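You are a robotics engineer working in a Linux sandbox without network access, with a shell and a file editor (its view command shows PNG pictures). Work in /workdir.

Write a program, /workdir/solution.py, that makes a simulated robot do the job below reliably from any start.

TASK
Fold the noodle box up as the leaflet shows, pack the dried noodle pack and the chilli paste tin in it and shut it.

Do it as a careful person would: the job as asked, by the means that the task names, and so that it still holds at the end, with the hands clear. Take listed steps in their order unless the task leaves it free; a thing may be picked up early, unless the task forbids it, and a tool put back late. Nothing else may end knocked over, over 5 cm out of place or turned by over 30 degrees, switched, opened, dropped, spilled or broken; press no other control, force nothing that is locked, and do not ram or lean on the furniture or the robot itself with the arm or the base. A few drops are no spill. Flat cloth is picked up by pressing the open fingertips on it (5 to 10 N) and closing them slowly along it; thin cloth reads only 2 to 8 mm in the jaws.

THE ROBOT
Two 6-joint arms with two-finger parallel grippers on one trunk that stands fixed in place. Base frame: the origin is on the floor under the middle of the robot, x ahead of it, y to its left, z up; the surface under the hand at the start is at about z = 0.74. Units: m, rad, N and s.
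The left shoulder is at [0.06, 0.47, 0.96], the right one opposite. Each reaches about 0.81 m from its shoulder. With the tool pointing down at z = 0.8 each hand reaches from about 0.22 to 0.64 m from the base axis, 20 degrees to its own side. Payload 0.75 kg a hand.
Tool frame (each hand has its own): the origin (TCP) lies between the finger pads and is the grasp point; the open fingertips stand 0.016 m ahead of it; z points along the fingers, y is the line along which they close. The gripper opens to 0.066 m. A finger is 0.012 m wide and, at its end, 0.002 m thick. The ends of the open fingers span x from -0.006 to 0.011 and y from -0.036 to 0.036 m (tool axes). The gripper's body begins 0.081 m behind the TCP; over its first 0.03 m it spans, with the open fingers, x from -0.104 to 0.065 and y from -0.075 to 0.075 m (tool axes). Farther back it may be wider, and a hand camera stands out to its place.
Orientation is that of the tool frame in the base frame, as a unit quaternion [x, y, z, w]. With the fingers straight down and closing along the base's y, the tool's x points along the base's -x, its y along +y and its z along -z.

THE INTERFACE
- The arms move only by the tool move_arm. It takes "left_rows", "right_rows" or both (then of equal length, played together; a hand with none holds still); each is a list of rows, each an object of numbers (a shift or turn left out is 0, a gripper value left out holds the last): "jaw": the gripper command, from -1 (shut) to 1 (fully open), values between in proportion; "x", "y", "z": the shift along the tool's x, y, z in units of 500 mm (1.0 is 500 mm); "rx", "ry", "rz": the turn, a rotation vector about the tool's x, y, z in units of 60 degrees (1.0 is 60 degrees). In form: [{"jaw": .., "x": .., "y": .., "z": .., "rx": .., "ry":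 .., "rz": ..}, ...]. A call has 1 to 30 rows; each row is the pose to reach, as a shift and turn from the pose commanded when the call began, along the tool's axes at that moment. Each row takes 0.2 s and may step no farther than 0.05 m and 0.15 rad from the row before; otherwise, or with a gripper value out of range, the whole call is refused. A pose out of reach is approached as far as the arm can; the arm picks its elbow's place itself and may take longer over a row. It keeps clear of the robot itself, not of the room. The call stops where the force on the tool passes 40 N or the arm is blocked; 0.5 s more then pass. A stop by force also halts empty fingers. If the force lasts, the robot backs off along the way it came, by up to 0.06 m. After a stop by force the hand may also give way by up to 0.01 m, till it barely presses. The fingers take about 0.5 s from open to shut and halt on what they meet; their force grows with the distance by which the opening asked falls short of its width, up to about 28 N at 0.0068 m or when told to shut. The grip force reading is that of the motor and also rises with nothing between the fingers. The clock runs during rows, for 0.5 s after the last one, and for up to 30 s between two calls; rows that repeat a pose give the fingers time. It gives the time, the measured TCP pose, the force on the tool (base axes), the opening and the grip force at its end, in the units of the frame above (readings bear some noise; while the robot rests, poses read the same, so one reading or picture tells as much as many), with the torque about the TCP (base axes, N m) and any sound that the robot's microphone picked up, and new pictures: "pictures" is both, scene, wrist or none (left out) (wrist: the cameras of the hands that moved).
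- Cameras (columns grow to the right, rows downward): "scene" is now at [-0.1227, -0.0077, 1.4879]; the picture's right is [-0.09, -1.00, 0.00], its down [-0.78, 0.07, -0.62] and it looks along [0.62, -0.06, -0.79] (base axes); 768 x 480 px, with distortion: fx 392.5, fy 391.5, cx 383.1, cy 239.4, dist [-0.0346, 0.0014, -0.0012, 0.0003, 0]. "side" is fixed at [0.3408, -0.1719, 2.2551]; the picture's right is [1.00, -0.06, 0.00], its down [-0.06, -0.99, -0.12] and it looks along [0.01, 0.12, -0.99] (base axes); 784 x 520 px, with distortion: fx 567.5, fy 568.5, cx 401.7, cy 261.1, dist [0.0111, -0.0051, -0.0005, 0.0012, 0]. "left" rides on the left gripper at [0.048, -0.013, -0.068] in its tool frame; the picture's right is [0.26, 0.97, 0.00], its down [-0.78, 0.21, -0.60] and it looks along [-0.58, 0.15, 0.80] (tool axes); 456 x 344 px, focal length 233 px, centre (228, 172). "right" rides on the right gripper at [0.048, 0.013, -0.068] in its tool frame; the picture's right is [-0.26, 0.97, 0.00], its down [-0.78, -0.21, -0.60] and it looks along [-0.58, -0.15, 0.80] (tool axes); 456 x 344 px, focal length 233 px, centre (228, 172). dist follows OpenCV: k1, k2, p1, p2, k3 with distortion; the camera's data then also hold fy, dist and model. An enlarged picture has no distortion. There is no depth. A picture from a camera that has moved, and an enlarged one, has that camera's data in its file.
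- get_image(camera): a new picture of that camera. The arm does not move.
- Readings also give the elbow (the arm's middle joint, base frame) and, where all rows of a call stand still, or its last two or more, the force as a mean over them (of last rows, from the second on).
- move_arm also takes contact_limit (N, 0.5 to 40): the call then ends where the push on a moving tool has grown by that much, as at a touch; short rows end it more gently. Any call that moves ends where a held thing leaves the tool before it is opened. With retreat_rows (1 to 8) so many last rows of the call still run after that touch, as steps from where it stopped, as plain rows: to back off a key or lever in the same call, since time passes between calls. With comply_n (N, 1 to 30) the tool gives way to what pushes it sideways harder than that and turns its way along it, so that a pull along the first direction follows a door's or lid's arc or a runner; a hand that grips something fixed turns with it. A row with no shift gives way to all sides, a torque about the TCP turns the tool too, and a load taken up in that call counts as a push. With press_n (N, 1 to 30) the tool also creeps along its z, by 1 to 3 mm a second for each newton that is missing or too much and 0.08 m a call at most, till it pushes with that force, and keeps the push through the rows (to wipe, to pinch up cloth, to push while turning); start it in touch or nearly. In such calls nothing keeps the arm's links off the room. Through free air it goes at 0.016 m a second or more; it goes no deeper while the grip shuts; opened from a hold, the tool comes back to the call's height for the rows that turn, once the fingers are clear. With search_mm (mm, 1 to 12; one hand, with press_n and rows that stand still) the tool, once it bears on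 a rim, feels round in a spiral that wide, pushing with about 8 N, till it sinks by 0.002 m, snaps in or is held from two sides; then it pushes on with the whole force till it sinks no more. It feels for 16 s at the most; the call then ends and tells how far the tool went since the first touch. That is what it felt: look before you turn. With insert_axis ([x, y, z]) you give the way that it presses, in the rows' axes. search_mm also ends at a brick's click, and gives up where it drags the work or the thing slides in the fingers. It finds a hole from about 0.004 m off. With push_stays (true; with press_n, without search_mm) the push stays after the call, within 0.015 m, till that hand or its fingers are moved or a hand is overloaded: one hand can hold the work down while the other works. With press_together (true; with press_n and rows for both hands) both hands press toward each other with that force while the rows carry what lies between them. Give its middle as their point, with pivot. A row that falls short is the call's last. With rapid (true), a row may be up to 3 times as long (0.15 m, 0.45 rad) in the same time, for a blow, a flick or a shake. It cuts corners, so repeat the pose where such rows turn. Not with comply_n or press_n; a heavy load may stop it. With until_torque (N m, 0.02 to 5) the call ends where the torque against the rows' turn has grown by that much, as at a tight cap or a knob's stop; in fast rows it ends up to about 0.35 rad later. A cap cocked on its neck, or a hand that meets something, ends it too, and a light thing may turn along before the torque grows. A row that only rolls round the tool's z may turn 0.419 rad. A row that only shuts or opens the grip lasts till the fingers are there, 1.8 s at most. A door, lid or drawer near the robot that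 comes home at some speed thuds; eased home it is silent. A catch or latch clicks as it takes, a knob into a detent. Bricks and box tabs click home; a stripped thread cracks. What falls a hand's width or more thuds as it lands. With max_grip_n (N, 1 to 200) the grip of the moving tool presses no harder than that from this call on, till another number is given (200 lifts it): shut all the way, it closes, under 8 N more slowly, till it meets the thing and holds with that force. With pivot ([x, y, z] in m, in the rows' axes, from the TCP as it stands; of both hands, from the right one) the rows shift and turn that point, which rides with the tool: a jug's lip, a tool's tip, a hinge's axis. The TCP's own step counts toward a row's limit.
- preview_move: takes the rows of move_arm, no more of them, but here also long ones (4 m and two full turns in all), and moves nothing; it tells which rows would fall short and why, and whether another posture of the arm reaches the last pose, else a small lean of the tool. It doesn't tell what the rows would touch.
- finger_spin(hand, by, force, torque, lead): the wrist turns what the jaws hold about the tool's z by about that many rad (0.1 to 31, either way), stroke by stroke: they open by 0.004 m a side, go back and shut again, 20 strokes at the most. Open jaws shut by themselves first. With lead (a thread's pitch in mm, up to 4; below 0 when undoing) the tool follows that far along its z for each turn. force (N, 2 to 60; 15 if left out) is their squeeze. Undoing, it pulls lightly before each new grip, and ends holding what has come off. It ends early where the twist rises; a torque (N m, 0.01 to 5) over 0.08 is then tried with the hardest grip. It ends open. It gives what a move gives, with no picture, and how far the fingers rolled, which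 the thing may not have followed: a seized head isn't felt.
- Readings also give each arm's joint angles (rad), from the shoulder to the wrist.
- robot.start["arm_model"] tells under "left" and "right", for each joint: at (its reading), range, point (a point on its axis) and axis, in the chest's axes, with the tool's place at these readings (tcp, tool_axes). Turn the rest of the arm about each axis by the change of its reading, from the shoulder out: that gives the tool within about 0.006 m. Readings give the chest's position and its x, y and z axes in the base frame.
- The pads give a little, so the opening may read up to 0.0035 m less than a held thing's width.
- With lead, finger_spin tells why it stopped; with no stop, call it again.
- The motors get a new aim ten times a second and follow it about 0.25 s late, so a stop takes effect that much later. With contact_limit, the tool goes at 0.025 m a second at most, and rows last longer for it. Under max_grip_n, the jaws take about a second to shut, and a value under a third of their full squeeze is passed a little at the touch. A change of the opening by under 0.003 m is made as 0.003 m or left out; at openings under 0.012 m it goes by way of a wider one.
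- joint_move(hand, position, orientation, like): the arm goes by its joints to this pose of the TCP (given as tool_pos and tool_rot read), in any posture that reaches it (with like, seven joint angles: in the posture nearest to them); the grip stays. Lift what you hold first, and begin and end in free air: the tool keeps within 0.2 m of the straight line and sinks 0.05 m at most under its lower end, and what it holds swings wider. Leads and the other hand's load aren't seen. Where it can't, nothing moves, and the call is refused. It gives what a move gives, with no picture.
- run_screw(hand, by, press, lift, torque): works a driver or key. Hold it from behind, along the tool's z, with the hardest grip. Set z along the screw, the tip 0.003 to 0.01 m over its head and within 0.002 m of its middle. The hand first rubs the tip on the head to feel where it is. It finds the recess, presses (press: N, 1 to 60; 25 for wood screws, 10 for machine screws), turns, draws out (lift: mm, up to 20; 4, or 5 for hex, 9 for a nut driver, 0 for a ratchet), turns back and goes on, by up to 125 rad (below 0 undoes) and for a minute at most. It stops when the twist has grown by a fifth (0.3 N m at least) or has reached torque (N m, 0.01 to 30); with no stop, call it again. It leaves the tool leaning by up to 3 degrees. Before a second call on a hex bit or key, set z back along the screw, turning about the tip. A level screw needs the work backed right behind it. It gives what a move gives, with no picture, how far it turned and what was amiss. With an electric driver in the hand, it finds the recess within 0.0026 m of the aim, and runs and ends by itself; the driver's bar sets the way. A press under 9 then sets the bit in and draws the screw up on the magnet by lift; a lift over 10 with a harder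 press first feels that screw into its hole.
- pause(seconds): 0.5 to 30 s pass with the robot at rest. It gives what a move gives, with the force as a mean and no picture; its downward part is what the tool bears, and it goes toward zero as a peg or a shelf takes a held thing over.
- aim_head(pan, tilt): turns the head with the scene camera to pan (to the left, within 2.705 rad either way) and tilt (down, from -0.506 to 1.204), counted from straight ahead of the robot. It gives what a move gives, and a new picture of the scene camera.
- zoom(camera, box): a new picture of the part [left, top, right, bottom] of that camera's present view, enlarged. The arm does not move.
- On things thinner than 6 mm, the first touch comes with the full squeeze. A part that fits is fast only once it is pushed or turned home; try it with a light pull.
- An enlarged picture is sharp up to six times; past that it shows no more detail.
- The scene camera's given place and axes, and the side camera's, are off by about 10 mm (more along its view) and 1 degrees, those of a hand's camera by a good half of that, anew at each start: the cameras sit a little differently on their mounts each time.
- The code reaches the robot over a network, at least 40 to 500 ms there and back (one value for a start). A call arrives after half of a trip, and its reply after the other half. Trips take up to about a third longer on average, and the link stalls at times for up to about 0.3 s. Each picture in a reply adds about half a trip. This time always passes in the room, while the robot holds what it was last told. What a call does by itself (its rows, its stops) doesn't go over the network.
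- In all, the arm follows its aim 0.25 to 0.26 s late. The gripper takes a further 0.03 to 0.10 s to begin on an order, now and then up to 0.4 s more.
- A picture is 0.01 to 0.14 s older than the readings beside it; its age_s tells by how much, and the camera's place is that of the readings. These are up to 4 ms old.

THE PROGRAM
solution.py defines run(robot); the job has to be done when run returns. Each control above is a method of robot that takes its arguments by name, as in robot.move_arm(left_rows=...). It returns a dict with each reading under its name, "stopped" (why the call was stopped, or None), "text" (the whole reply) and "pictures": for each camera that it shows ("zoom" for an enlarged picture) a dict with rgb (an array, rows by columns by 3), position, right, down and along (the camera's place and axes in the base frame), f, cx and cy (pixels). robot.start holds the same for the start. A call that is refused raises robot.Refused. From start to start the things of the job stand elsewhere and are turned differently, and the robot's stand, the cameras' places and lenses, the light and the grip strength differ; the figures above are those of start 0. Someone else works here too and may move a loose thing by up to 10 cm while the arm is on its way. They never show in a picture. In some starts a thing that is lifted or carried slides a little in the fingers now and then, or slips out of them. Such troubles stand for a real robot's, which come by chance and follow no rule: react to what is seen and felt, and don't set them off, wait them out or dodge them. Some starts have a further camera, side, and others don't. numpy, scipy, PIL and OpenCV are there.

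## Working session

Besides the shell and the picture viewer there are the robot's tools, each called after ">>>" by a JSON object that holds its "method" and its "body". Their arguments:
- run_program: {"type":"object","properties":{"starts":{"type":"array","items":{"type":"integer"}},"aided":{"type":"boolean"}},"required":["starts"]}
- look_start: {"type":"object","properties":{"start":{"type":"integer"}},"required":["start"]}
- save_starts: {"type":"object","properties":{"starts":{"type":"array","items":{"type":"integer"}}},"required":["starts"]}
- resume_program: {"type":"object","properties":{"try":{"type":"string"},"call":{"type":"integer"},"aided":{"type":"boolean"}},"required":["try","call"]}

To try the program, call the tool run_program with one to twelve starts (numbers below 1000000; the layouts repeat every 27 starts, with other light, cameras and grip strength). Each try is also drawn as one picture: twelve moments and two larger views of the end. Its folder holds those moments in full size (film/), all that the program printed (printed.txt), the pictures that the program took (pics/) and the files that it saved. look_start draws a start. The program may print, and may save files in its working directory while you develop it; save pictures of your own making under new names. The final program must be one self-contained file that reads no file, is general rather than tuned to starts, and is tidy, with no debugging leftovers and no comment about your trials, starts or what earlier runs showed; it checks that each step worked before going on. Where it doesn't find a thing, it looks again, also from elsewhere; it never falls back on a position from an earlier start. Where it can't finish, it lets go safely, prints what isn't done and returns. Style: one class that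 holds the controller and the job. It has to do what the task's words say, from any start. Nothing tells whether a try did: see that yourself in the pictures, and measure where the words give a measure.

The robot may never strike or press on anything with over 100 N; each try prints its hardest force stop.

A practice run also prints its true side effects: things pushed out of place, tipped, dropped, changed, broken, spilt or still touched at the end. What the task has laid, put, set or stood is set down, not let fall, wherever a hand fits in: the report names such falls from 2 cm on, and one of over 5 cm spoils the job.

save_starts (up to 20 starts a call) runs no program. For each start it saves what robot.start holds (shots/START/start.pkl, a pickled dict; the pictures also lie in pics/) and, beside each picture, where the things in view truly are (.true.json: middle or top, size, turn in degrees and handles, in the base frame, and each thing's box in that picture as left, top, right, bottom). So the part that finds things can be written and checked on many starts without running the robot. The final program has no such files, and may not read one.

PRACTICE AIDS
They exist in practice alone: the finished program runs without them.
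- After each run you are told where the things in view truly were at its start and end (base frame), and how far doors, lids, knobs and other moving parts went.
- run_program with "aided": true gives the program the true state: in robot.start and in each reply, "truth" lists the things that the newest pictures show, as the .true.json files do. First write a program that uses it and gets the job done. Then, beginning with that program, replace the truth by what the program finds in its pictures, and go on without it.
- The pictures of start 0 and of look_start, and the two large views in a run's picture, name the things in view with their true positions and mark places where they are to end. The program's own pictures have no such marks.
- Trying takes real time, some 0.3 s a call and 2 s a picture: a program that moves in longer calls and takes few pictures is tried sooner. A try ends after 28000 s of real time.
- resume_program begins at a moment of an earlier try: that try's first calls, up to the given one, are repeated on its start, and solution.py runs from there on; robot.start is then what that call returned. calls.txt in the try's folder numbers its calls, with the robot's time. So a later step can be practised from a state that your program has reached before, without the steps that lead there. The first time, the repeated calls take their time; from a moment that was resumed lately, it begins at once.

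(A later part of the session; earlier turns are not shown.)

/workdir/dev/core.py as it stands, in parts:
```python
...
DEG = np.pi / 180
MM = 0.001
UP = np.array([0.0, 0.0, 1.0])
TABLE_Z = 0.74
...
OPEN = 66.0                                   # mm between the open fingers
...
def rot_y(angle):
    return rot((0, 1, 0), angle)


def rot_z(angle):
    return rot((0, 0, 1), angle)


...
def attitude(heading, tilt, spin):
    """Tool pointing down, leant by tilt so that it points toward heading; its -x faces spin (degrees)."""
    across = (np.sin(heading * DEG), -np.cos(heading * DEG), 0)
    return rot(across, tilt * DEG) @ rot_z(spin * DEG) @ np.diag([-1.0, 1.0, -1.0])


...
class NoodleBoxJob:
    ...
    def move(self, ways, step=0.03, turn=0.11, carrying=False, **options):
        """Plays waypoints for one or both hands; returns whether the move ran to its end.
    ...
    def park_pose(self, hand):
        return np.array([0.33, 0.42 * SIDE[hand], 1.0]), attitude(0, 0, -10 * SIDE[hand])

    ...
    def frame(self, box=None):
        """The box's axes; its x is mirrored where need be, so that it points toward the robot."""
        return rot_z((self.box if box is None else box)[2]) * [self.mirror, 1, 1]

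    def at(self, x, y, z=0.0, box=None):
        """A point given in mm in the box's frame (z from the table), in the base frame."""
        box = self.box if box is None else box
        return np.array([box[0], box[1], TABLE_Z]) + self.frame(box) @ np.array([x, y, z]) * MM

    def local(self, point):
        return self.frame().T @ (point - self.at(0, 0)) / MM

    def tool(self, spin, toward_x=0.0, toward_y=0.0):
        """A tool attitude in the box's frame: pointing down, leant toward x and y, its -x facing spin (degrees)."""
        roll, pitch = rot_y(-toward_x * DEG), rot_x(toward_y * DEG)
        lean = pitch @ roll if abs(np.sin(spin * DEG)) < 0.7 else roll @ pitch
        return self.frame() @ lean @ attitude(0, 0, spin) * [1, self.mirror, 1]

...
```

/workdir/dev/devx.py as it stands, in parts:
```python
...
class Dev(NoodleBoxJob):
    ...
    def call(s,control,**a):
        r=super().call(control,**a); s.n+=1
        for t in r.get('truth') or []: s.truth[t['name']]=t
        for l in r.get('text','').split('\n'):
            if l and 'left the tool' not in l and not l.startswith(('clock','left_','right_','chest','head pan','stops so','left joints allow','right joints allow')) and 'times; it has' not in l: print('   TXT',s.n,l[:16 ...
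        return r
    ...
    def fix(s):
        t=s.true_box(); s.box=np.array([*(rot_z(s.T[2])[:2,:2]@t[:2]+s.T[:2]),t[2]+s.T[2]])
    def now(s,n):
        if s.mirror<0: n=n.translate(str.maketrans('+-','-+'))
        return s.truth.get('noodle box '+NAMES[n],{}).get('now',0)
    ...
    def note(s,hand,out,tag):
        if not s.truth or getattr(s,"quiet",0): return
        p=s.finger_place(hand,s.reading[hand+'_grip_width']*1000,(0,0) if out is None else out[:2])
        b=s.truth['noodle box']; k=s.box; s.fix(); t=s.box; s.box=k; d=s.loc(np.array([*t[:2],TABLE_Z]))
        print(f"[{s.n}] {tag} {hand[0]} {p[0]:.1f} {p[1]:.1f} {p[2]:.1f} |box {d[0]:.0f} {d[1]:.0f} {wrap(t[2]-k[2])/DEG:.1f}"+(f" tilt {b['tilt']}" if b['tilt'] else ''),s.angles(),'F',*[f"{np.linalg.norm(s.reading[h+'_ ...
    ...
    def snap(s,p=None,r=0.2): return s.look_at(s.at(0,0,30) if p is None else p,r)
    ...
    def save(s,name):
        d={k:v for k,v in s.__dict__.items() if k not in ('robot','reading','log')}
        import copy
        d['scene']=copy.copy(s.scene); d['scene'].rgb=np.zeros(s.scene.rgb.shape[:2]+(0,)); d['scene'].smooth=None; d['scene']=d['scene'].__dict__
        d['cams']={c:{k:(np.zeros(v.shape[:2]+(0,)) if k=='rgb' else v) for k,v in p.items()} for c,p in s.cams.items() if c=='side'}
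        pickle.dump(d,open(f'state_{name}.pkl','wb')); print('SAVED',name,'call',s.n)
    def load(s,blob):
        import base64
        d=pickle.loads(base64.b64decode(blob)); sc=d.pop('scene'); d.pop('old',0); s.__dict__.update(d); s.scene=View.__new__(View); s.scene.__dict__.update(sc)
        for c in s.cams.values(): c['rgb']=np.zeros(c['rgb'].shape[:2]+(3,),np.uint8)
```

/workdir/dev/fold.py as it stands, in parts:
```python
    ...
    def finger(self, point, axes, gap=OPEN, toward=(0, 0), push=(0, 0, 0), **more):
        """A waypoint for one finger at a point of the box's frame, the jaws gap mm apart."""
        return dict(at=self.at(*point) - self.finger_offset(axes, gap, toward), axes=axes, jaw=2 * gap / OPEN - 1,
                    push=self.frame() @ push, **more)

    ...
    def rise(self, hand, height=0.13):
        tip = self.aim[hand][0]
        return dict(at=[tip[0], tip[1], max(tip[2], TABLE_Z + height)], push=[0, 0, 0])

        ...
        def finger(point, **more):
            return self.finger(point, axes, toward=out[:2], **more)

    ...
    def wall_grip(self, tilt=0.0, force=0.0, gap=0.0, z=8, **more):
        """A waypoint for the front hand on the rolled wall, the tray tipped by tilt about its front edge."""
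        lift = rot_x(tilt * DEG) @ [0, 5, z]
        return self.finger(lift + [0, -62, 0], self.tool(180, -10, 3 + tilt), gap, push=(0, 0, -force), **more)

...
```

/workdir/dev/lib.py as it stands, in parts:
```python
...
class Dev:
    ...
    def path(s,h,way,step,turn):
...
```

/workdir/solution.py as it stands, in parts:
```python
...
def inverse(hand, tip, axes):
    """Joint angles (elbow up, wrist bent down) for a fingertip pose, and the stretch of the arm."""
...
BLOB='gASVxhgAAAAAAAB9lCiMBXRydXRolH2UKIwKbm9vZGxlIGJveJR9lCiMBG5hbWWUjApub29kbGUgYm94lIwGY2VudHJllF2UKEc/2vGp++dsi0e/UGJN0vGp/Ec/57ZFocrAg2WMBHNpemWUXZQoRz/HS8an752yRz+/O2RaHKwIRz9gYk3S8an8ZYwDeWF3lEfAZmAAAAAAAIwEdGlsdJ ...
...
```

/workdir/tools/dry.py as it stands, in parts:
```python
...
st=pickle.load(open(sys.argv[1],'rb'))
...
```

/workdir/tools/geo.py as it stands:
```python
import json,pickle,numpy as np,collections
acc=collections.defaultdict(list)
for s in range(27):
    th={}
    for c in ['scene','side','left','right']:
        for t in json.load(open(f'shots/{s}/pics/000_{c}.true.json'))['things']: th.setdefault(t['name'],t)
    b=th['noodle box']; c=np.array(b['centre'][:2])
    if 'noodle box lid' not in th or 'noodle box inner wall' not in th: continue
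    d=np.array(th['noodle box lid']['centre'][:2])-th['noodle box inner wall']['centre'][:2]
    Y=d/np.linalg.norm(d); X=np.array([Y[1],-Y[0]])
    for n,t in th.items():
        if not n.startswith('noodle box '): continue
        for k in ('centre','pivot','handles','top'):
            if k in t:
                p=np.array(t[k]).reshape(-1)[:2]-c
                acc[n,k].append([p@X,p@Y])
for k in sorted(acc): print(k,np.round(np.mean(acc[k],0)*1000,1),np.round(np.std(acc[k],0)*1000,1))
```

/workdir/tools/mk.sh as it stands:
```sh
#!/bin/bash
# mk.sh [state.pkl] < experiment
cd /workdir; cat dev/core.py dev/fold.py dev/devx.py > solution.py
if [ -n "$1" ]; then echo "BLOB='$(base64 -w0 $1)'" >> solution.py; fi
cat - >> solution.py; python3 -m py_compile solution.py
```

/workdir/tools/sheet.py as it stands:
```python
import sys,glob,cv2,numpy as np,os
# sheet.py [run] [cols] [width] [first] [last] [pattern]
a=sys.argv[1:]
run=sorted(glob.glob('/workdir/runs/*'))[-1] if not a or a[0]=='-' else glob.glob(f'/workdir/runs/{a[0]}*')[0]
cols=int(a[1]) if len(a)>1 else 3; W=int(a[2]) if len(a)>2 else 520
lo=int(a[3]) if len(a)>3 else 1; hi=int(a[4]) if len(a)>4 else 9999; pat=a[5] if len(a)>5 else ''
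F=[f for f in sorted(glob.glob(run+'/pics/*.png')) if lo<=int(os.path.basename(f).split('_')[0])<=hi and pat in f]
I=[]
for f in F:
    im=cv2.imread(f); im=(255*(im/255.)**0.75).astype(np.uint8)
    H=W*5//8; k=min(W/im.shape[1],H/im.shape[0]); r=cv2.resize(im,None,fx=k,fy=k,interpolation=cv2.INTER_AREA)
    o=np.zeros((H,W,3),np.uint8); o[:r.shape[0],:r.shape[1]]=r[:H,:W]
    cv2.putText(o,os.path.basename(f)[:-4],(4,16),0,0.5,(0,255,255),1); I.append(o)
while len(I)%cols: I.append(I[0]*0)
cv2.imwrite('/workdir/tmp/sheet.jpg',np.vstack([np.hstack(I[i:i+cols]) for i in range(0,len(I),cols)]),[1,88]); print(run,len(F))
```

```bash
cd /workdir; python3 - <<'E'
s=open('dev/fold.py').read()
s=s.replace("self.tool(180, -10, 3 + tilt)","self.tool(180, -10, 1 + tilt)")
s+='''
    def raise_back(self, x=52):
        """Gets a finger under the lid beside the tongue and stands the back wall and the lid up."""
        hand = self.back_hand

        def under(angle, radius, **more):
            point = (x, 61.2 + radius * np.cos(angle * DEG), 6 + (radius - 5) * np.sin(angle * DEG))
            return self.finger(point, self.tool(180, 0, np.interp(angle, (10, 70), (-45, -25))), 50, (0, 1), **more)

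        self.move({hand: [under(20, 235), under(0, 215), under(0, 168, rows=5)]})
        self.note(hand, (0, 1), 'under')
        for a in (30, 60, 95):
            self.move({hand: [under(b, 166, rows=2) for b in np.linspace(a - 25, a, 3)]})
            self.note(hand, (0, 1), 'up')
        self.call('pause', seconds=6)
        self.move({hand: [under(a, 166, rows=2) for a in (80, 65, 50, 42)] + [under(46, 230)]})
        self.note(hand, (0, 1), 'free')
'''
open('dev/fold.py','w').write(s)
E
python3 - <<'E'
import json,glob
t=json.load(open(glob.glob('/workdir/shots/6/pics/*scene*.true.json')[0]))
for x in (t if isinstance(t,list) else t.get('things',t)):
    if 'pack' in x['name'] or 'tin' in x['name'] or 'inside' in x['name']: print(x)
E
cat > tmp/e.py <<'E'
def put(s,hand,name,where,grip,axes_pick,axes_put,z):
    t=s.truth[name]; p=np.array([*t['centre'][:2],TABLE_Z+z*MM])
    s.move({hand:[s.rise(hand,0.2),dict(at=p+0.2*UP,axes=axes_pick,jaw=1),dict(at=p+0.04*UP),dict(at=p,rows=5),dict(rows=2)]}); s.st('at')
    s.move({hand:[dict(jaw=-1,rows=6)]},max_grip_n=grip); print('grip',s.reading[hand+'_grip_width'],s.reading[hand+'_grasp_force'])
    s.move({hand:[dict(at=p+0.03*UP,rows=3),dict(at=p+0.16*UP)]},pictures='wrist'); s.st('up'); print(s.truth[name])
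    q=s.at(*where,z+2)
    s.move({hand:[dict(at=p+0.22*UP),dict(at=q+0.22*UP,axes=axes_put),dict(at=q+0.08*UP),dict(at=q+0.02*UP,rows=5),dict(rows=2)]}); s.st('over')
    s.move({hand:[dict(at=q,push=[0,0,-2],rows=5),dict(rows=2)]}); s.st('down')
    w=s.reading[hand+'_grip_width']*1000+9
    s.move({hand:[dict(jaw=2*w/OPEN-1,rows=3),dict(at=q+0.02*UP,push=[0,0,0],rows=3),dict(at=q+0.2*UP)]},max_grip_n=200); s.st('off'); t=s.truth[name]; print(s.local(np.array(t['centre'])),t)
def run(robot):
    s=Dev(robot); s.load(BLOB); s.fix()
    A,B=s.front_hand,s.back_hand
    s.move({A:[s.wall_grip(force=8,rows=3)]})
    s.raise_back(); s.fix(); s.save('back')
    s.move({A:[s.wall_grip(rows=3),s.wall_grip(gap=40,rows=3),s.wall_grip(gap=40,z=120)],B:[dict(at=s.park_pose(B)[0],axes=s.park_pose(B)[1])]}); s.fix()
    yaw=s.truth['dried noodle pack']['yaw']
    put(s,A,'dried noodle pack',(0,29),15,attitude(yaw,22,yaw),s.tool(180,-22,0),6)
    s.move({A:[dict(at=s.park_pose(A)[0],axes=s.park_pose(A)[1])]})
    put(s,B,'chilli paste tin',(20,-23),15,attitude(90,12,90),s.tool(270,0,-12)@rot_y(0),6)
    s.snap(); s.fix(); s.save('packed')
E
tools/mk.sh runs/046_start6/state_tongue.pkl < tmp/e.py;python3 tools/dry.py runs/046_start6/state_tongue.pkl 2>&1 | tail
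```

```text
{'name': 'dried noodle pack', 'centre': [0.367, 0.402, 0.749], 'size': [0.145, 0.046, 0.019], 'yaw': 80.0, 'tilt': 0, 'foot_top_z': [0.74, 0.759], 'box': [228, 287, 288, 321]}
{'name': 'noodle box inside', 'top': [0.419, -0.047, 0.742], 'size': [0.156, 0.086], 'yaw': 170.0}
{'name': 'chilli paste tin', 'centre': [0.459, -0.44, 0.748], 'size': [0.054, 0.054, 0.017], 'yaw': -48.0, 'tilt': 0, 'foot_top_z': [0.74, 0.757], 'box': [592, 316, 619, 339]}
!! 171 ['put', 'move'] left: stretch 0.595
!! 173 ['put', 'move'] left: stretch 0.605
!! 178 ['put', 'move'] right: stretch 0.600
!! 180 ['put', 'move'] right: stretch 0.603
```

```bash
cd /workdir; python3 - <<'E'
s=open('tmp/e.py').read()
s=s.replace("[dict(at=p+0.22*UP),dict(at=q+0.22*UP,axes=axes_put),dict(at=q+0.08*UP)","([dict(at=p+0.21*UP),dict(at=s.at(0,170,215),axes=axes_put)] if hand==s.back_hand else [])+[dict(at=q+0.11*UP,axes=axes_put),dict(at=q+0.08*UP)").replace("dict(at=q+0.2*UP)]","dict(at=q+0.11*UP)]+([dict(at=s.at(0,170,215))] if hand==s.back_hand else [])")
s=s.replace("s.tool(180,-22,0)","s.tool(180,-27,0)").replace("attitude(yaw,22,yaw)","attitude(yaw,27,yaw)").replace("attitude(90,12,90),s.tool(270,0,-12)","attitude(90,20,90),s.tool(270,0,-20)")
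open('tmp/e.py','w').write(s)
E
tools/mk.sh runs/046_start6/state_tongue.pkl < tmp/e.py;python3 tools/dry.py runs/046_start6/state_tongue.pkl 2>&1 | tail
```

```text
(no output)
```

>>> {"method": "resume_program", "body": {"try": "046_start6", "call": 159, "aided": true}}

```text
start 6: the program ran to its end; ended at 545 s after 22 calls; force stops 0; side effects: none; picture: runs/047_start6/film.png
truly, at the start (base frame, m): noodle box middle [0.42, -0.045, 0.741], turned 170.0 degrees; dried noodle pack middle [0.367, 0.402, 0.749], turned 80.0 degrees; noodle box inside top [0.419, -0.047, 0.742], turned 170.0 degrees; chilli paste tin middle [0.459, -0.44, 0.748], turned -48.0 degrees; noodle box right front ear middle [0.314, 0.061, 0.741], turned to -0.0 degrees (shut 90.0, open 0.0); noodle box lid middle [0.389, -0.226, 0.741], turned to 0.0 degrees (shut 90.0, open 0.0); noodle box front wall middle [0.435, 0.046, 0.741], turned to -0.0 degrees (shut 90.0, open 0.0); noodle box wall top middle [0.441, 0.081, 0.741], turned to -0.0 degrees (shut 90.0, open 0.0); noodle box inner wall middle [0.447, 0.115, 0.741], turned to -0.0 degrees (shut 90.0, open 0.0); noodle box right side middle [0.299, -0.024, 0.741], turned to 0.0 degrees (shut 90.0, open 0.0); noodle box lid tongue middle [0.377, -0.296, 0.741], turned to 0.0 degrees (shut 90.0, open 0.0); noodle box back wall middle [0.404, -0.137, 0.741], turned to -0.0 degrees (shut 90.0, open 0.0); noodle box right back ear middle [0.28, -0.097, 0.741], turned to 0.0 degrees (shut 90.0, open 0.0); noodle box left back ear middle [0.535, -0.14, 0.741], turned to 0.0 degrees (shut 90.0, open 0.0); noodle box left front ear middle [0.554, 0.02, 0.741], turned to -0.0 degrees (shut 90.0, open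 0.0); noodle box left side middle [0.54, -0.065, 0.741], turned to 0.0 degrees (shut 90.0, open 0.0)
truly, at the end (base frame, m): noodle box middle [0.42, 0.0, 0.741], turned 180.0 degrees; dried noodle pack middle [0.418, -0.027, 0.751], turned 0.0 degrees; noodle box inside top [0.42, -0.003, 0.742], turned 180.0 degrees; chilli paste tin middle [0.395, 0.024, 0.75], turned -47.0 degrees; noodle box lid tongue middle [0.419, -0.19, 0.875], turned to 66.7 degrees (shut 90.0, open 0.0); noodle box lid middle [0.419, -0.152, 0.824], turned to 0.3 degrees (shut 90.0, open 0.0); noodle box back wall middle [0.42, -0.085, 0.763], turned to 42.4 degrees (shut 90.0, open 0.0); noodle box left back ear middle [0.495, -0.059, 0.779], turned to 87.9 degrees (shut 90.0, open 0.0); noodle box right back ear middle [0.344, -0.06, 0.779], turned to 84.3 degrees (shut 90.0, open 0.0); noodle box left side middle [0.511, 0.0, 0.772], turned to 89.5 degrees (shut 90.0, open 0.0); noodle box right side middle [0.329, 0.0, 0.772], turned to 89.4 degrees (shut 90.0, open 0.0); noodle box wall top middle [0.42, 0.059, 0.803], turned to 90.6 degrees (shut 90.0, open 0.0); noodle box inner wall middle [0.42, 0.055, 0.772], turned to 90.5 degrees (shut 90.0, open 0.0); noodle box front wall middle [0.42, 0.062, 0.772], turned to 88.8 degrees (shut 90.0, open 0.0); noodle box left front ear middle [0.484, 0.059, 0.772], turned to 89.5 degrees (shut 90.0, open 0.0); noodle box right front ear middle [0.356, 0.059, 0.772], turned to 89.5 degrees (shut 90.0, open 0.0)
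truly, parts that move: noodle box right front ear turns from 90 (shut) to 0 (open) degrees: -0 at the start, -0 to 89.5 on the way, 89.5 at the end; noodle box lid turns from 90 (shut) to 0 (open) degrees: 0 at the start, -1.4 to 10.9 on the way, 0.3 at the end; noodle box front wall turns from 90 (shut) to 0 (open) degrees: -0 at the start, -0 to 89.1 on the way, 88.8 at the end; noodle box wall top turns from 90 (shut) to 0 (open) degrees: -0 at the start, -0 to 90.7 on the way, 90.6 at the end; noodle box inner wall turns from 90 (shut) to 0 (open) degrees: -0 at the start, -0 to 91.5 on the way, 90.5 at the end; noodle box right side turns from 90 (shut) to 0 (open) degrees: 0 at the start, 0 to 89.7 on the way, 89.4 at the end; noodle box lid tongue turns from 90 (shut) to 0 (open) degrees: 0 at the start, 0 to 114.5 on the way, 66.7 at the end; noodle box back wall turns from 90 (shut) to 0 (open) degrees: -0 at the start, -3.3 to 89.4 on the way, 42.4 at the end
[161] under r 51.5 230.7 4.4 |box 0 0 -0.3 S-=90 S+=90 F-=90 F+=90 B-=88 B+=84 FW=88 WT=90 IW=91 BW=8 TG=67 F 17 5
[162] up r 51.2 206.4 84.7 |box 0 0 -0.3 tilt 1 BW=26 LID=7 F 17 6
[163] up r 52.6 144.9 141.2 |box 0 0 -0.3 tilt 1 BW=53 LID=9 F 17 9
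[164] up r 51.6 48.5 163.2 |box 0 0 -0.3 tilt 1 B+=88 BW=89 F 16 10
[166] free r 51.9 220.8 168.0 |box -1 0 -0.3 tilt 1 B+=84 BW=45 LID=1.0 F 16 5
SAVED back call 166
[168] at |l 50.7 -402.8 5.2 e 0.9 -2.4 -0.8 F 7 -3 8 |r 98.6 421.2 263.2 e 1.3 0.1 3.2 F -2 0 -2 |box 0 0 0.0 BW=43
grip 0.0456 13.0
[170] up |l 48.7 -402.8 162.8 e -1.1 -2.5 -3.2 F -0 -0 -5 |r 98.2 421.4 264.0 e 0.8 0.3 4.0 F -1 0 -2 |box 0 0 0.0 
{'name': 'dried noodle pack', 'centre': [0.368, 0.403, 0.909], 'size': [0.145, 0.046, 0.019], 'yaw': 79.0, 'tilt': 1, 'foot_top_z': [0.899, 0.918]}
[171] over |l 3.0 26.5 22.0 e 3.0 -2.5 -6.0 F 4 -6 1 |r 98.1 421.1 264.6 e 0.7 0.0 4.6 F -1 -1 -1 |box 0 0 0.0 
[172] down |l 0.7 28.3 8.3 e 0.7 -0.7 0.3 F 4 -8 8 |r 98.1 421.1 264.7 e 0.7 0.0 4.7 F -2 -1 -1 |box 1 -0 -0.3 
[173] off |l -1.0 29.3 113.7 e -1.0 0.3 -4.3 F -1 2 -4 |r 98.0 421.2 264.9 e 0.6 0.1 4.9 F -1 -0 -1 |box 2 -1 -0.6 
[ 5.2761 29.2703 11.    ] {'name': 'dried noodle pack', 'centre': [0.417, -0.027, 0.751], 'size': [0.145, 0.046, 0.019], 'yaw': -1.0, 'tilt': 0, 'foot_top_z': [0.742, 0.761]}
[175] at |l 87.0 -417.5 263.1 e 0.5 1.3 3.1 F -1 0 -2 |r -28.8 444.3 3.4 e 2.6 1.6 -2.6 F 7 1 6 |box 2 -1 -0.6 
grip 0.0522 15.5
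[177] up |l 86.9 -417.3 263.8 e 0.4 1.5 3.8 F -2 1 -2 |r -33.5 443.0 166.5 e -2.1 0.2 0.5 F 1 0 -5 |box 2 -1 -0.6 
{'name': 'chilli paste tin', 'centre': [0.46, -0.439, 0.912], 'size': [0.054, 0.054, 0.017], 'yaw': -48.0, 'tilt': 0, 'foot_top_z': [0.903, 0.921]}
[178] over |l 86.6 -417.2 264.4 e 0.1 1.6 4.4 F -1 1 -1 |r 22.9 -20.8 25.4 e 2.9 2.2 -2.6 F -2 -1 2 |box 2 -1 -0.6 
[179] down |l 86.6 -417.2 264.6 e 0.1 1.6 4.6 F -1 1 -2 |r 25.3 -19.4 3.5 e 5.3 3.6 -4.5 F 7 9 8 |box 2 -1 -0.6 
[180] off |l 86.6 -417.2 264.9 e 0.1 1.6 4.9 F -2 1 -1 |r -2.9 168.3 213.5 e -2.9 -1.7 -1.5 F -9 -6 -0 |box -0 -1 -0.6 
[ 26.6169 -22.009   10.    ] {'name': 'chilli paste tin', 'centre': [0.395, 0.024, 0.75], 'size': [0.054, 0.054, 0.017], 'yaw': -47.0, 'tilt': 0, 'foot_top_z': [0.742, 0.759]}
SAVED packed call 181
```

```bash
cd /workdir; cat >> dev/fold.py <<'E'

    def on_lid(self, wall, lid, radius=75, **more):
        """A waypoint for the back hand's shut fingers on the outside of the lid."""
        angles = np.array([wall, wall + lid, wall + lid - 90]) * DEG
        point = (0, 61.2 + np.cos(angles) @ [64.2, radius, 2.5], 1 + np.sin(angles) @ [64.2, radius, 2.5])
        return self.finger(point, self.tool(180, 0, -50), 0, **more)

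    def guide(self, y, z, force=0.0, **more):
        """A waypoint at which one finger backs the front wall and the other stands over the slot's outer rim."""
        axes = self.frame() @ rot_z(-10.5 * DEG) @ self.frame().T @ self.tool(270, -35, 15)
        gap = 26
        corner = axes @ [5.5, np.sign(axes[2, 1]) * gap / 2, 0] * MM
        return dict(at=self.at(0, y, z) - corner, axes=axes, jaw=2 * gap / OPEN - 1, push=self.frame() @ [0, force, 0], **more)
E
cat > tmp/e.py <<'E'
def tg(s):
    a=np.cumsum([s.now(k) for k in ('back','lid','tongue')])*DEG; L=[64.2,117.1,25.8]
    return f"tip {61.2+np.cos(a)@L:.1f} {1+np.sin(a)@L:.1f} slot {-61.2-62.1*np.cos(s.now('front')*DEG)+4:.1f} ({s.now('back')} {s.now('lid')} {s.now('tongue')})"
def run(robot):
    s=Dev(robot); s.load(BLOB); s.fix()
    A,B=s.front_hand,s.back_hand
    ax=s.guide(0,0)['axes']; print('closing axis',s.frame().T@ax[:,1]*26)
    s.move({A:[s.guide(-100,130),s.guide(-80,58),s.guide(-63,58,rows=4)],B:[s.on_lid(45,0,190),s.on_lid(30,0,160),s.on_lid(30,0,105)]})
    s.move({B:[s.on_lid(a,0,100,rows=2) for a in (45,60,75,88)]}); s.note(B,None,tg(s))
    for l in (15,30,45,60,71):
        s.move({B:[s.on_lid(90,l,np.interp(l,(0,70),(95,85)),rows=4)]}); s.note(B,None,tg(s))
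    s.snap(s.at(0,-50,70),0.1); s.save('half')
    s.move({A:[s.guide(-80,58,rows=2),s.guide(-80,73,rows=2),s.guide(-70,73,rows=2),s.guide(-58,68,1.5,rows=5),dict(rows=2)]}); s.note(A,None,tg(s))
    s.snap(s.at(0,-50,70),0.1); s.call('get_image',camera=A)
    for l in (75,79,83,87):
        s.move({B:[s.on_lid(90,l,85,rows=3),dict(rows=2)]}); s.note(B,None,tg(s))
    s.move({A:[s.guide(-90,68,rows=4)]}); s.note(A,None,tg(s))
    s.move({B:[s.on_lid(90,90,85,push=(0,0,-3),rows=3),dict(rows=2)]}); s.note(B,None,tg(s))
    s.move({B:[s.on_lid(90,90,85,push=(0,0,-10),rows=3),dict(rows=2)]}); s.note(B,None,tg(s))
    s.move({B:[s.on_lid(90,88,85,rows=3),s.on_lid(90,40,85,rows=6),s.on_lid(90,40,150)]}); s.note(B,None,tg(s))
    s.snap(); s.save('shut')
E
tools/mk.sh runs/047_start6/state_packed.pkl < tmp/e.py;python3 tools/dry.py runs/047_start6/state_packed.pkl -v 2>&1 | grep -E '^!!|closing|Error'
```

```text
closing axis [ 20.9413  -3.8812 -14.913 ]
!! 183 ['move'] left: q5 0.19
!! 184 ['move'] left: q5 0.20
!! 191 ['move'] left: q6 -3.08; arms: 16 finger/finger
AttributeError: 'Fake' object has no attribute 'get_image'
```

```bash
cd /workdir; cat > tmp/c.py <<'E'
import sys,pickle,importlib.util; sys.path.insert(0,'/workdir/dev')
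from geo import *
sp=importlib.util.spec_from_file_location('sol','/workdir/solution.py'); M=importlib.util.module_from_spec(sp); sp.loader.exec_module(M)
s=M.Dev.__new__(M.Dev); s.mirror=1
for cx,cy in ((0.42,0),(0.42,0.06),(0.45,0.06)):
  s.box=np.array([cx,cy,np.pi])
  for spin,lean in ((270,15),(90,21)):
    for roll in (-35,-25,25,35):
        ax=s.tool(spin,roll,lean); q,st=inverse('left',s.at(0,-60,62),ax); print(cx,cy,spin,roll,q.round(2),round(st,3))
E
python3 tmp/c.py
```

```text
0.42 0 270 -35 [ 0.97  0.56  1.78 -1.    0.38 -2.96] 0.426
0.42 0 270 -25 [ 0.91  0.57  1.69 -0.4   0.44  2.75] 0.446
0.42 0 270 25 [0.67 0.98 0.89 0.48 1.47 2.2 ] 0.57
0.42 0 270 35 [0.63 1.16 0.59 0.57 1.72 2.28] 0.595
0.42 0 90 -35 [ 0.94  0.55  1.83 -1.19  0.24  0.35] 0.415
0.42 0 90 -25 [ 0.88  0.55  1.74 -0.27  0.3  -0.53] 0.434
0.42 0 90 25 [ 0.64  0.93  1.    0.56  1.37 -1.01] 0.558
0.42 0 90 35 [ 0.61  1.08  0.76  0.65  1.59 -0.93] 0.582
0.42 0.06 270 -35 [ 0.88  0.46  1.99 -1.27  0.28 -2.74] 0.379
0.42 0.06 270 -25 [ 0.82  0.46  1.9  -0.4   0.32  2.68] 0.4
0.42 0.06 270 25 [0.58 0.83 1.17 0.46 1.38 2.06] 0.535
0.42 0.06 270 35 [0.55 0.97 0.97 0.53 1.6  2.11] 0.561
0.42 0.06 90 -35 [ 0.85  0.45  2.03 -1.71  0.17  0.82] 0.368
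0.42 0.06 90 -25 [ 0.79  0.45  1.94 -0.14  0.19 -0.74] 0.389
0.42 0.06 90 25 [ 0.55  0.81  1.25  0.56  1.31 -1.15] 0.524
0.42 0.06 90 35 [ 0.52  0.93  1.07  0.62  1.52 -1.08] 0.55
0.45 0.06 270 -35 [ 0.82  0.5   1.9  -1.12  0.26 -2.94] 0.398
0.45 0.06 270 -25 [ 0.77  0.51  1.8  -0.29  0.35  2.53] 0.421
0.45 0.06 270 25 [0.55 0.93 0.98 0.45 1.48 2.08] 0.561
0.45 0.06 270 35 [0.52 1.1  0.7  0.53 1.73 2.15] 0.587
0.45 0.06 90 -35 [ 0.79  0.49  1.95 -1.47  0.13  0.52] 0.388
0.45 0.06 90 -25 [ 0.73  0.5   1.85  0.01  0.23 -0.92] 0.411
0.45 0.06 90 25 [ 0.52  0.9   1.06  0.54  1.4  -1.12] 0.55
0.45 0.06 90 35 [ 0.5   1.05  0.83  0.61  1.63 -1.04] 0.576
```

```bash
cd /workdir; sed -i 's/rot_z(-10.5 \* DEG) @ self.frame().T @ self.tool(270, -35, 15)/rot_z(8.5 * DEG) @ self.frame().T @ self.tool(270, 24, 16)/; s/        gap = 26/        gap = 30/' dev/fold.py; sed -i 's/ax\[:,1\]\*26/ax[:,1]*30/' tmp/e.py
sed -i 's/^    def pause(s,\*\*k).*/&\n    def get_image(s,**k): s.n+=1; return s.rep()/' tools/dry.py
tools/mk.sh runs/047_start6/state_packed.pkl < tmp/e.py;python3 tools/dry.py runs/047_start6/state_packed.pkl -v 2>&1 | grep -E '^!!|closing|Error'
```

```text
closing axis [27.1053  4.0509 12.2021]
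!! 189 ['move'] arms: 13 finger/finger
!! 192 ['move'] arms: 10 finger/finger
!! 193 ['move'] arms: 11 finger/finger
!! 194 ['move'] arms: 8 finger/finger
```

```bash
cd /workdir; sed -i 's/,85,/,78,/g; s/(95,85)/(95,78)/' tmp/e.py; tools/mk.sh runs/047_start6/state_packed.pkl < tmp/e.py
```

```text
(no output)
```

>>> {"method": "resume_program", "body": {"try": "047_start6", "call": 181, "aided": true}}

```text
start 6: the program ran to its end; ended at 578 s after 20 calls; force stops 0; side effects: noodle box lid is still touched; picture: runs/048_start6/film.png
truly, at the start (base frame, m): noodle box middle [0.42, -0.045, 0.741], turned 170.0 degrees; dried noodle pack middle [0.367, 0.402, 0.749], turned 80.0 degrees; noodle box inside top [0.419, -0.047, 0.742], turned 170.0 degrees; chilli paste tin middle [0.459, -0.44, 0.748], turned -48.0 degrees; noodle box right front ear middle [0.314, 0.061, 0.741], turned to -0.0 degrees (shut 90.0, open 0.0); noodle box lid middle [0.389, -0.226, 0.741], turned to 0.0 degrees (shut 90.0, open 0.0); noodle box front wall middle [0.435, 0.046, 0.741], turned to -0.0 degrees (shut 90.0, open 0.0); noodle box wall top middle [0.441, 0.081, 0.741], turned to -0.0 degrees (shut 90.0, open 0.0); noodle box inner wall middle [0.447, 0.115, 0.741], turned to -0.0 degrees (shut 90.0, open 0.0); noodle box right side middle [0.299, -0.024, 0.741], turned to 0.0 degrees (shut 90.0, open 0.0); noodle box lid tongue middle [0.377, -0.296, 0.741], turned to 0.0 degrees (shut 90.0, open 0.0); noodle box back wall middle [0.404, -0.137, 0.741], turned to -0.0 degrees (shut 90.0, open 0.0); noodle box right back ear middle [0.28, -0.097, 0.741], turned to 0.0 degrees (shut 90.0, open 0.0); noodle box left back ear middle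 [0.535, -0.14, 0.741], turned to 0.0 degrees (shut 90.0, open 0.0); noodle box left front ear middle [0.554, 0.02, 0.741], turned to -0.0 degrees (shut 90.0, open 0.0); noodle box left side middle [0.54, -0.065, 0.741], turned to 0.0 degrees (shut 90.0, open 0.0)
truly, at the end (base frame, m): noodle box middle [0.419, 0.018, 0.851], turned 176.0 degrees; dried noodle pack middle [0.416, -0.009, 0.859], turned -4.0 degrees; noodle box inside top [0.419, 0.015, 0.852], turned 176.0 degrees; chilli paste tin middle [0.396, 0.043, 0.863], turned -51.0 degrees; noodle box lid middle [0.419, 0.01, 0.915], turned to 90.0 degrees (shut 90.0, open 0.0); noodle box wall top middle [0.423, 0.07, 0.918], turned to 90.5 degrees (shut 90.0, open 0.0); noodle box lid tongue middle [0.423, 0.071, 0.908], turned to 81.4 degrees (shut 90.0, open 0.0); noodle box inner wall middle [0.423, 0.069, 0.887], turned to 90.3 degrees (shut 90.0, open 0.0); noodle box front wall middle [0.423, 0.077, 0.887], turned to 89.4 degrees (shut 90.0, open 0.0); noodle box back wall middle [0.415, -0.045, 0.878], turned to 90.1 degrees (shut 90.0, open 0.0); noodle box left front ear middle [0.487, 0.07, 0.886], turned to 89.6 degrees (shut 90.0, open 0.0); noodle box right front ear middle [0.359, 0.079, 0.888], turned to 89.6 degrees (shut 90.0, open 0.0); noodle box left side middle [0.51, 0.009, 0.881], turned to 89.5 degrees (shut 90.0, open 0.0); noodle box right side middle [0.328, 0.022, 0.883], turned to 89.4 degrees (shut 90.0, open 0.0); noodle box left back ear middle [0.49, -0.049, 0.883], turned to 89.5 degrees (shut 90.0, open 0.0); noodle box right back ear middle [0.34, -0.038, 0.885], turned to 89.5 degrees (shut 90.0, open 0.0)
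truly, parts that move: noodle box right front ear turns from 90 (shut) to 0 (open) degrees: -0 at the start, -0 to 89.6 on the way, 89.6 at the end; noodle box lid turns from 90 (shut) to 0 (open) degrees: 0 at the start, 0 to 90.1 on the way, 90 at the end; noodle box front wall turns from 90 (shut) to 0 (open) degrees: -0 at the start, -0 to 89.4 on the way, 89.4 at the end; noodle box wall top turns from 90 (shut) to 0 (open) degrees: -0 at the start, -0 to 90.7 on the way, 90.5 at the end; noodle box inner wall turns from 90 (shut) to 0 (open) degrees: -0 at the start, -0 to 90.9 on the way, 90.3 at the end; noodle box right side turns from 90 (shut) to 0 (open) degrees: 0 at the start, 0 to 89.6 on the way, 89.4 at the end; noodle box lid tongue turns from 90 (shut) to 0 (open) degrees: 0 at the start, 0 to 92.3 on the way, 81.4 at the end; noodle box back wall turns from 90 (shut) to 0 (open) degrees: -0 at the start, -0 to 90.5 on the way, 90.1 at the end
closing axis [27.1053  4.0509 12.2021]
[183] tip 47.1 192.8 slot -58.5 (84.4 4.1 66.7) r -1.9 71.5 162.2 |box 0 0 -0.3 S-=90 S+=89 F-=90 F+=90 B-=88 B+=84 FW=89 WT=91 IW=90 BW=84 LID=4.1 TG=67 F 11 8
[184] tip 10.5 184.5 slot -58.5 (90.4 11.9 66.7) r -1.6 42.4 154.7 |box 0 0 -0.3 B-=90 B+=90 BW=90 LID=12 F 10 9
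[185] tip -19.2 167.0 slot -58.5 (90.4 27.2 66.7) r -1.6 21.6 141.6 |box 0 0 -0.3 LID=27 F 10 9
[186] tip -43.5 142.0 slot -58.5 (90.4 42.7 66.6) r -1.1 3.7 126.9 |box 0 0 -0.3 LID=43 F 9 9
[187] tip -60.1 111.8 slot -58.5 (90.4 58.0 66.6) r -0.6 -8.3 108.4 |box 0 0 -0.3 LID=58 F 7 10
[188] tip -66.4 86.0 slot -58.5 (90.4 69.6 68.3) r -0.1 -12.5 93.0 |box 0 0 -0.3 LID=70 TG=68 F 8 10
SAVED half call 189
[190] tip -60.2 80.1 slot -58.5 (90.4 70.4 85.6) l -11.0 -68.7 58.1 |box -2 2 -1.3 TG=86 F 14 9
   TXT 192 taken
[193] tip -59.3 72.4 slot -58.5 (90.4 73.8 89.2) r -2.8 -12.0 87.8 |box -2 3 -1.6 LID=74 TG=89 F 12 11
[194] tip -58.1 62.5 slot -58.4 (90.4 78.4 92.3) r -2.4 -13.9 82.4 |box -1 4 -2.2 LID=78 TG=92 F 11 9
[195] tip -59.3 54.8 slot -58.4 (90.4 82.2 88.6) r -1.9 -15.1 77.1 |box -1 5 -2.5 LID=82 TG=89 F 10 7
[196] tip -60.4 47.1 slot -58.4 (90.3 86.1 83.9) r -0.6 -17.9 71.9 |box -1 6 -2.5 LID=86 TG=84 F 9 9
[197] tip -60.7 47.2 slot -58.9 (90.3 86.1 83.1) l -10.3 -102.8 54.4 |box -1 6 -2.2  F 13 9
[198] tip -60.6 43.4 slot -58.9 (90.5 87.7 82.5) r -0.1 -17.7 69.0 |box -1 6 -2.2 LID=88 TG=82 F 10 10
[199] tip -59.8 39.3 slot -57.9 (90.1 90.1 81.4) r 2.8 -14.2 65.8 |box 0 6 -2.5 LID=90 F 10 18
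[200] tip -59.8 39.5 slot -57.9 (90.1 90.0 81.4) r 1.6 -33.4 177.2 |box 2 -18 -4.1 tilt 5  F 8 11
SAVED shut call 201
```

```bash
cd /workdir; python3 tools/sheet.py 048 2 760 182; tail -22 runs/048_start6/calls.txt | cut -c1-200
```

```text
/workdir/runs/048_start6 5
180 545.0 s move_arm
181 545.1 s zoom
182 551.0 s move_arm
183 553.2 s move_arm
184 554.6 s move_arm
185 556.0 s move_arm
186 557.4 s move_arm
187 558.8 s move_arm
188 560.3 s move_arm
189 560.4 s zoom
190 563.7 s move_arm
191 563.7 s zoom
192 563.9 s get_image
193 565.5 s move_arm
194 567.1 s move_arm
195 568.6 s move_arm
196 570.2 s move_arm
197 571.7 s move_arm
198 573.4 s move_arm
199 575.0 s move_arm
200 578.0 s move_arm
201 578.1 s zoom
```

View /workdir/tmp/sheet.jpg

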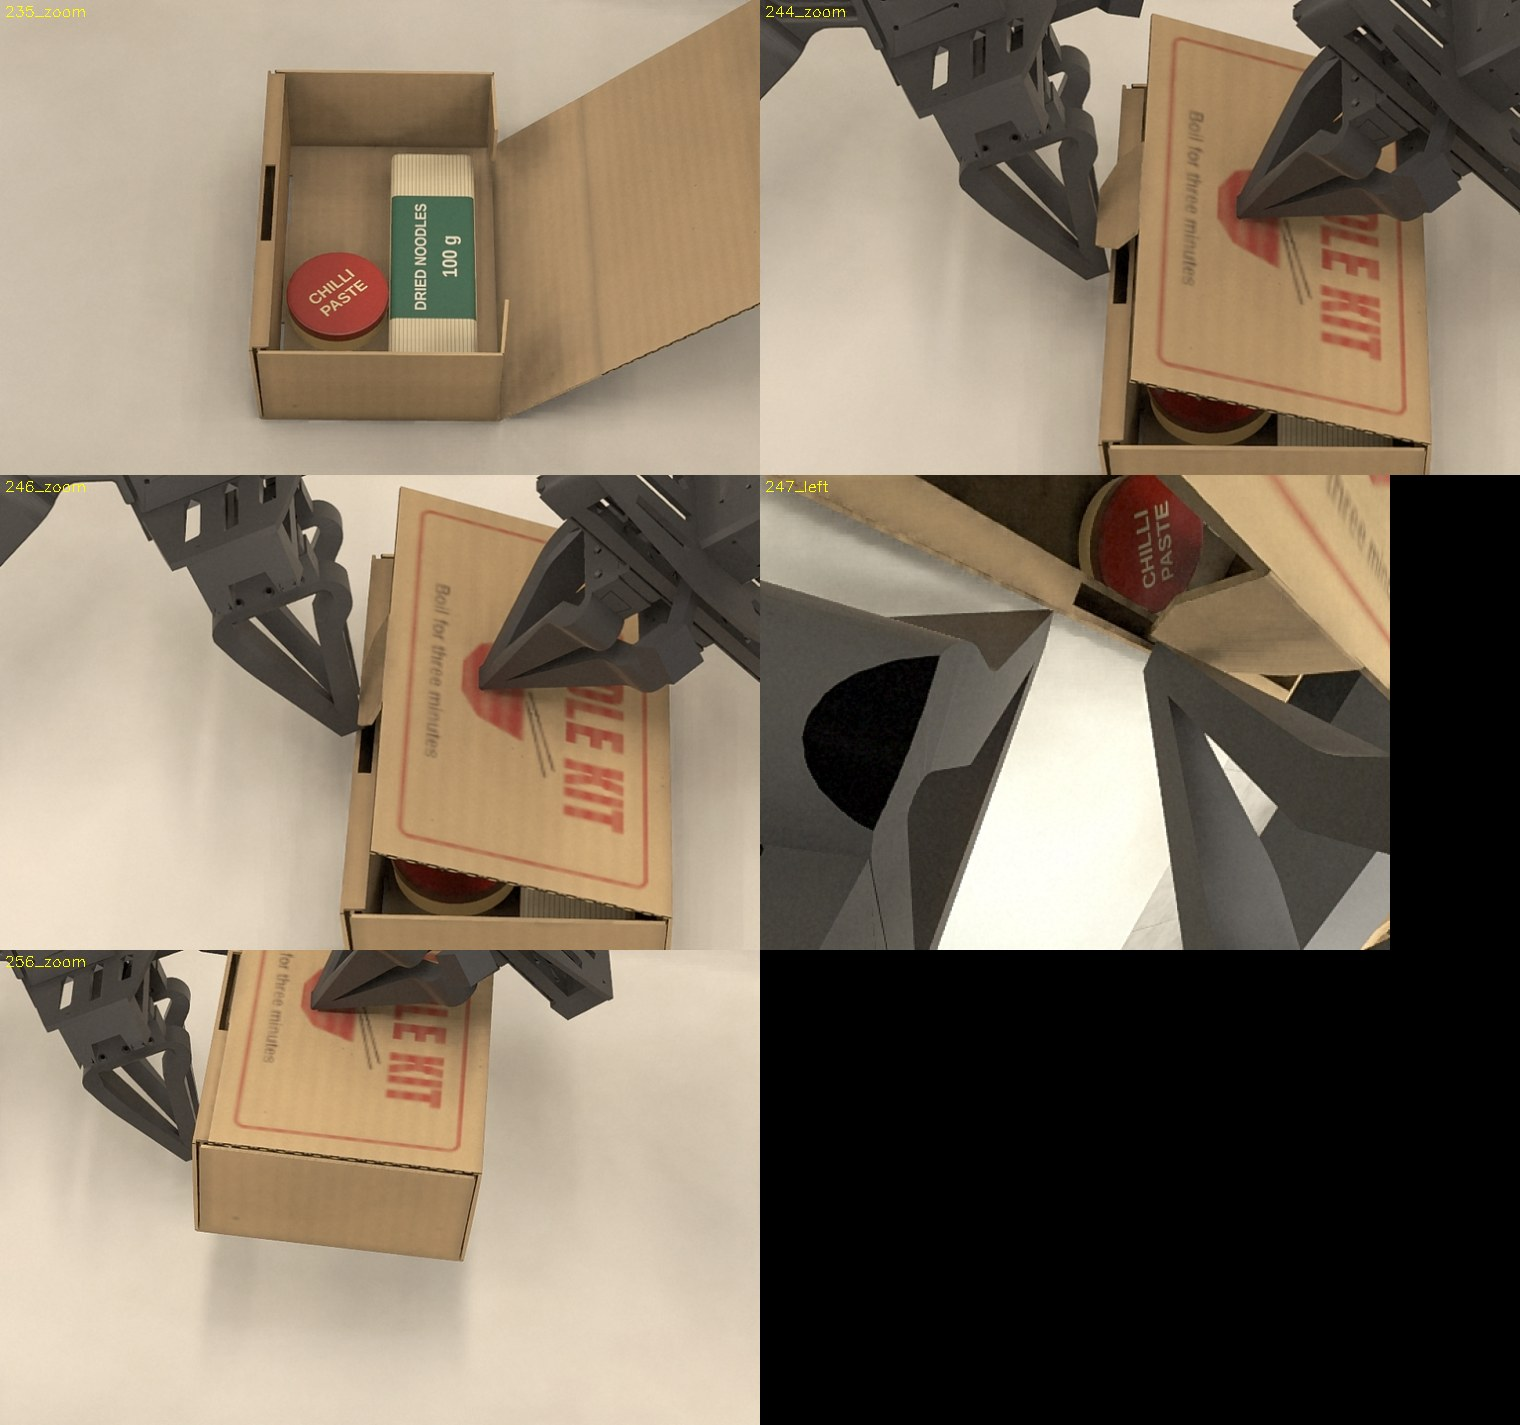

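```bash
cd /workdir; python3 - <<'E'
s=open('dev/fold.py').read()
s=s.replace("return self.finger(point, self.tool(180, 0, -50), 0, **more)","return self.finger(point, self.tool(180, 0, -50), 10, (0, 1), **more)")
open('dev/fold.py','w').write(s)
s=open('tmp/e.py').read()
s=s[:s.index("    ax=s.guide")]+'''
    s.move({A:[s.guide(-80,58,rows=2),s.guide(-80,73,rows=2),s.guide(-70,73,rows=2),s.guide(-58,68,0.8,rows=5),dict(rows=2)],B:[s.on_lid(90,71,78,rows=4)]}); s.note(A,None,tg(s))
    s.move({B:[s.on_lid(90,l,78,rows=3) for l in (75,79,83,87)]}); s.note(B,None,tg(s))
    s.move({A:[s.guide(-90,68,rows=4)]}); s.fix()
    for f in (0,2,4,6,8):
        s.move({B:[s.on_lid(90,86,98,rows=4),s.on_lid(90,90,98,push=(0,0,-f),rows=4),dict(rows=3)]}); s.note(B,(0,1),f'{f} '+tg(s))
        s.move({B:[s.on_lid(90,88,98,rows=3),s.on_lid(90,81,98,rows=3),dict(rows=5)]}); s.note(B,(0,1),'   rel '+tg(s))
    s.move({B:[s.rise(B,0.18)]}); s.call('pause',seconds=20); s.note(B,(0,1),'   rel '+tg(s))
    s.snap(); s.save('shut')
'''
open('tmp/e.py','w').write(s)
E
tools/mk.sh runs/048_start6/state_half.pkl < tmp/e.py
```

```text
(no output)
```

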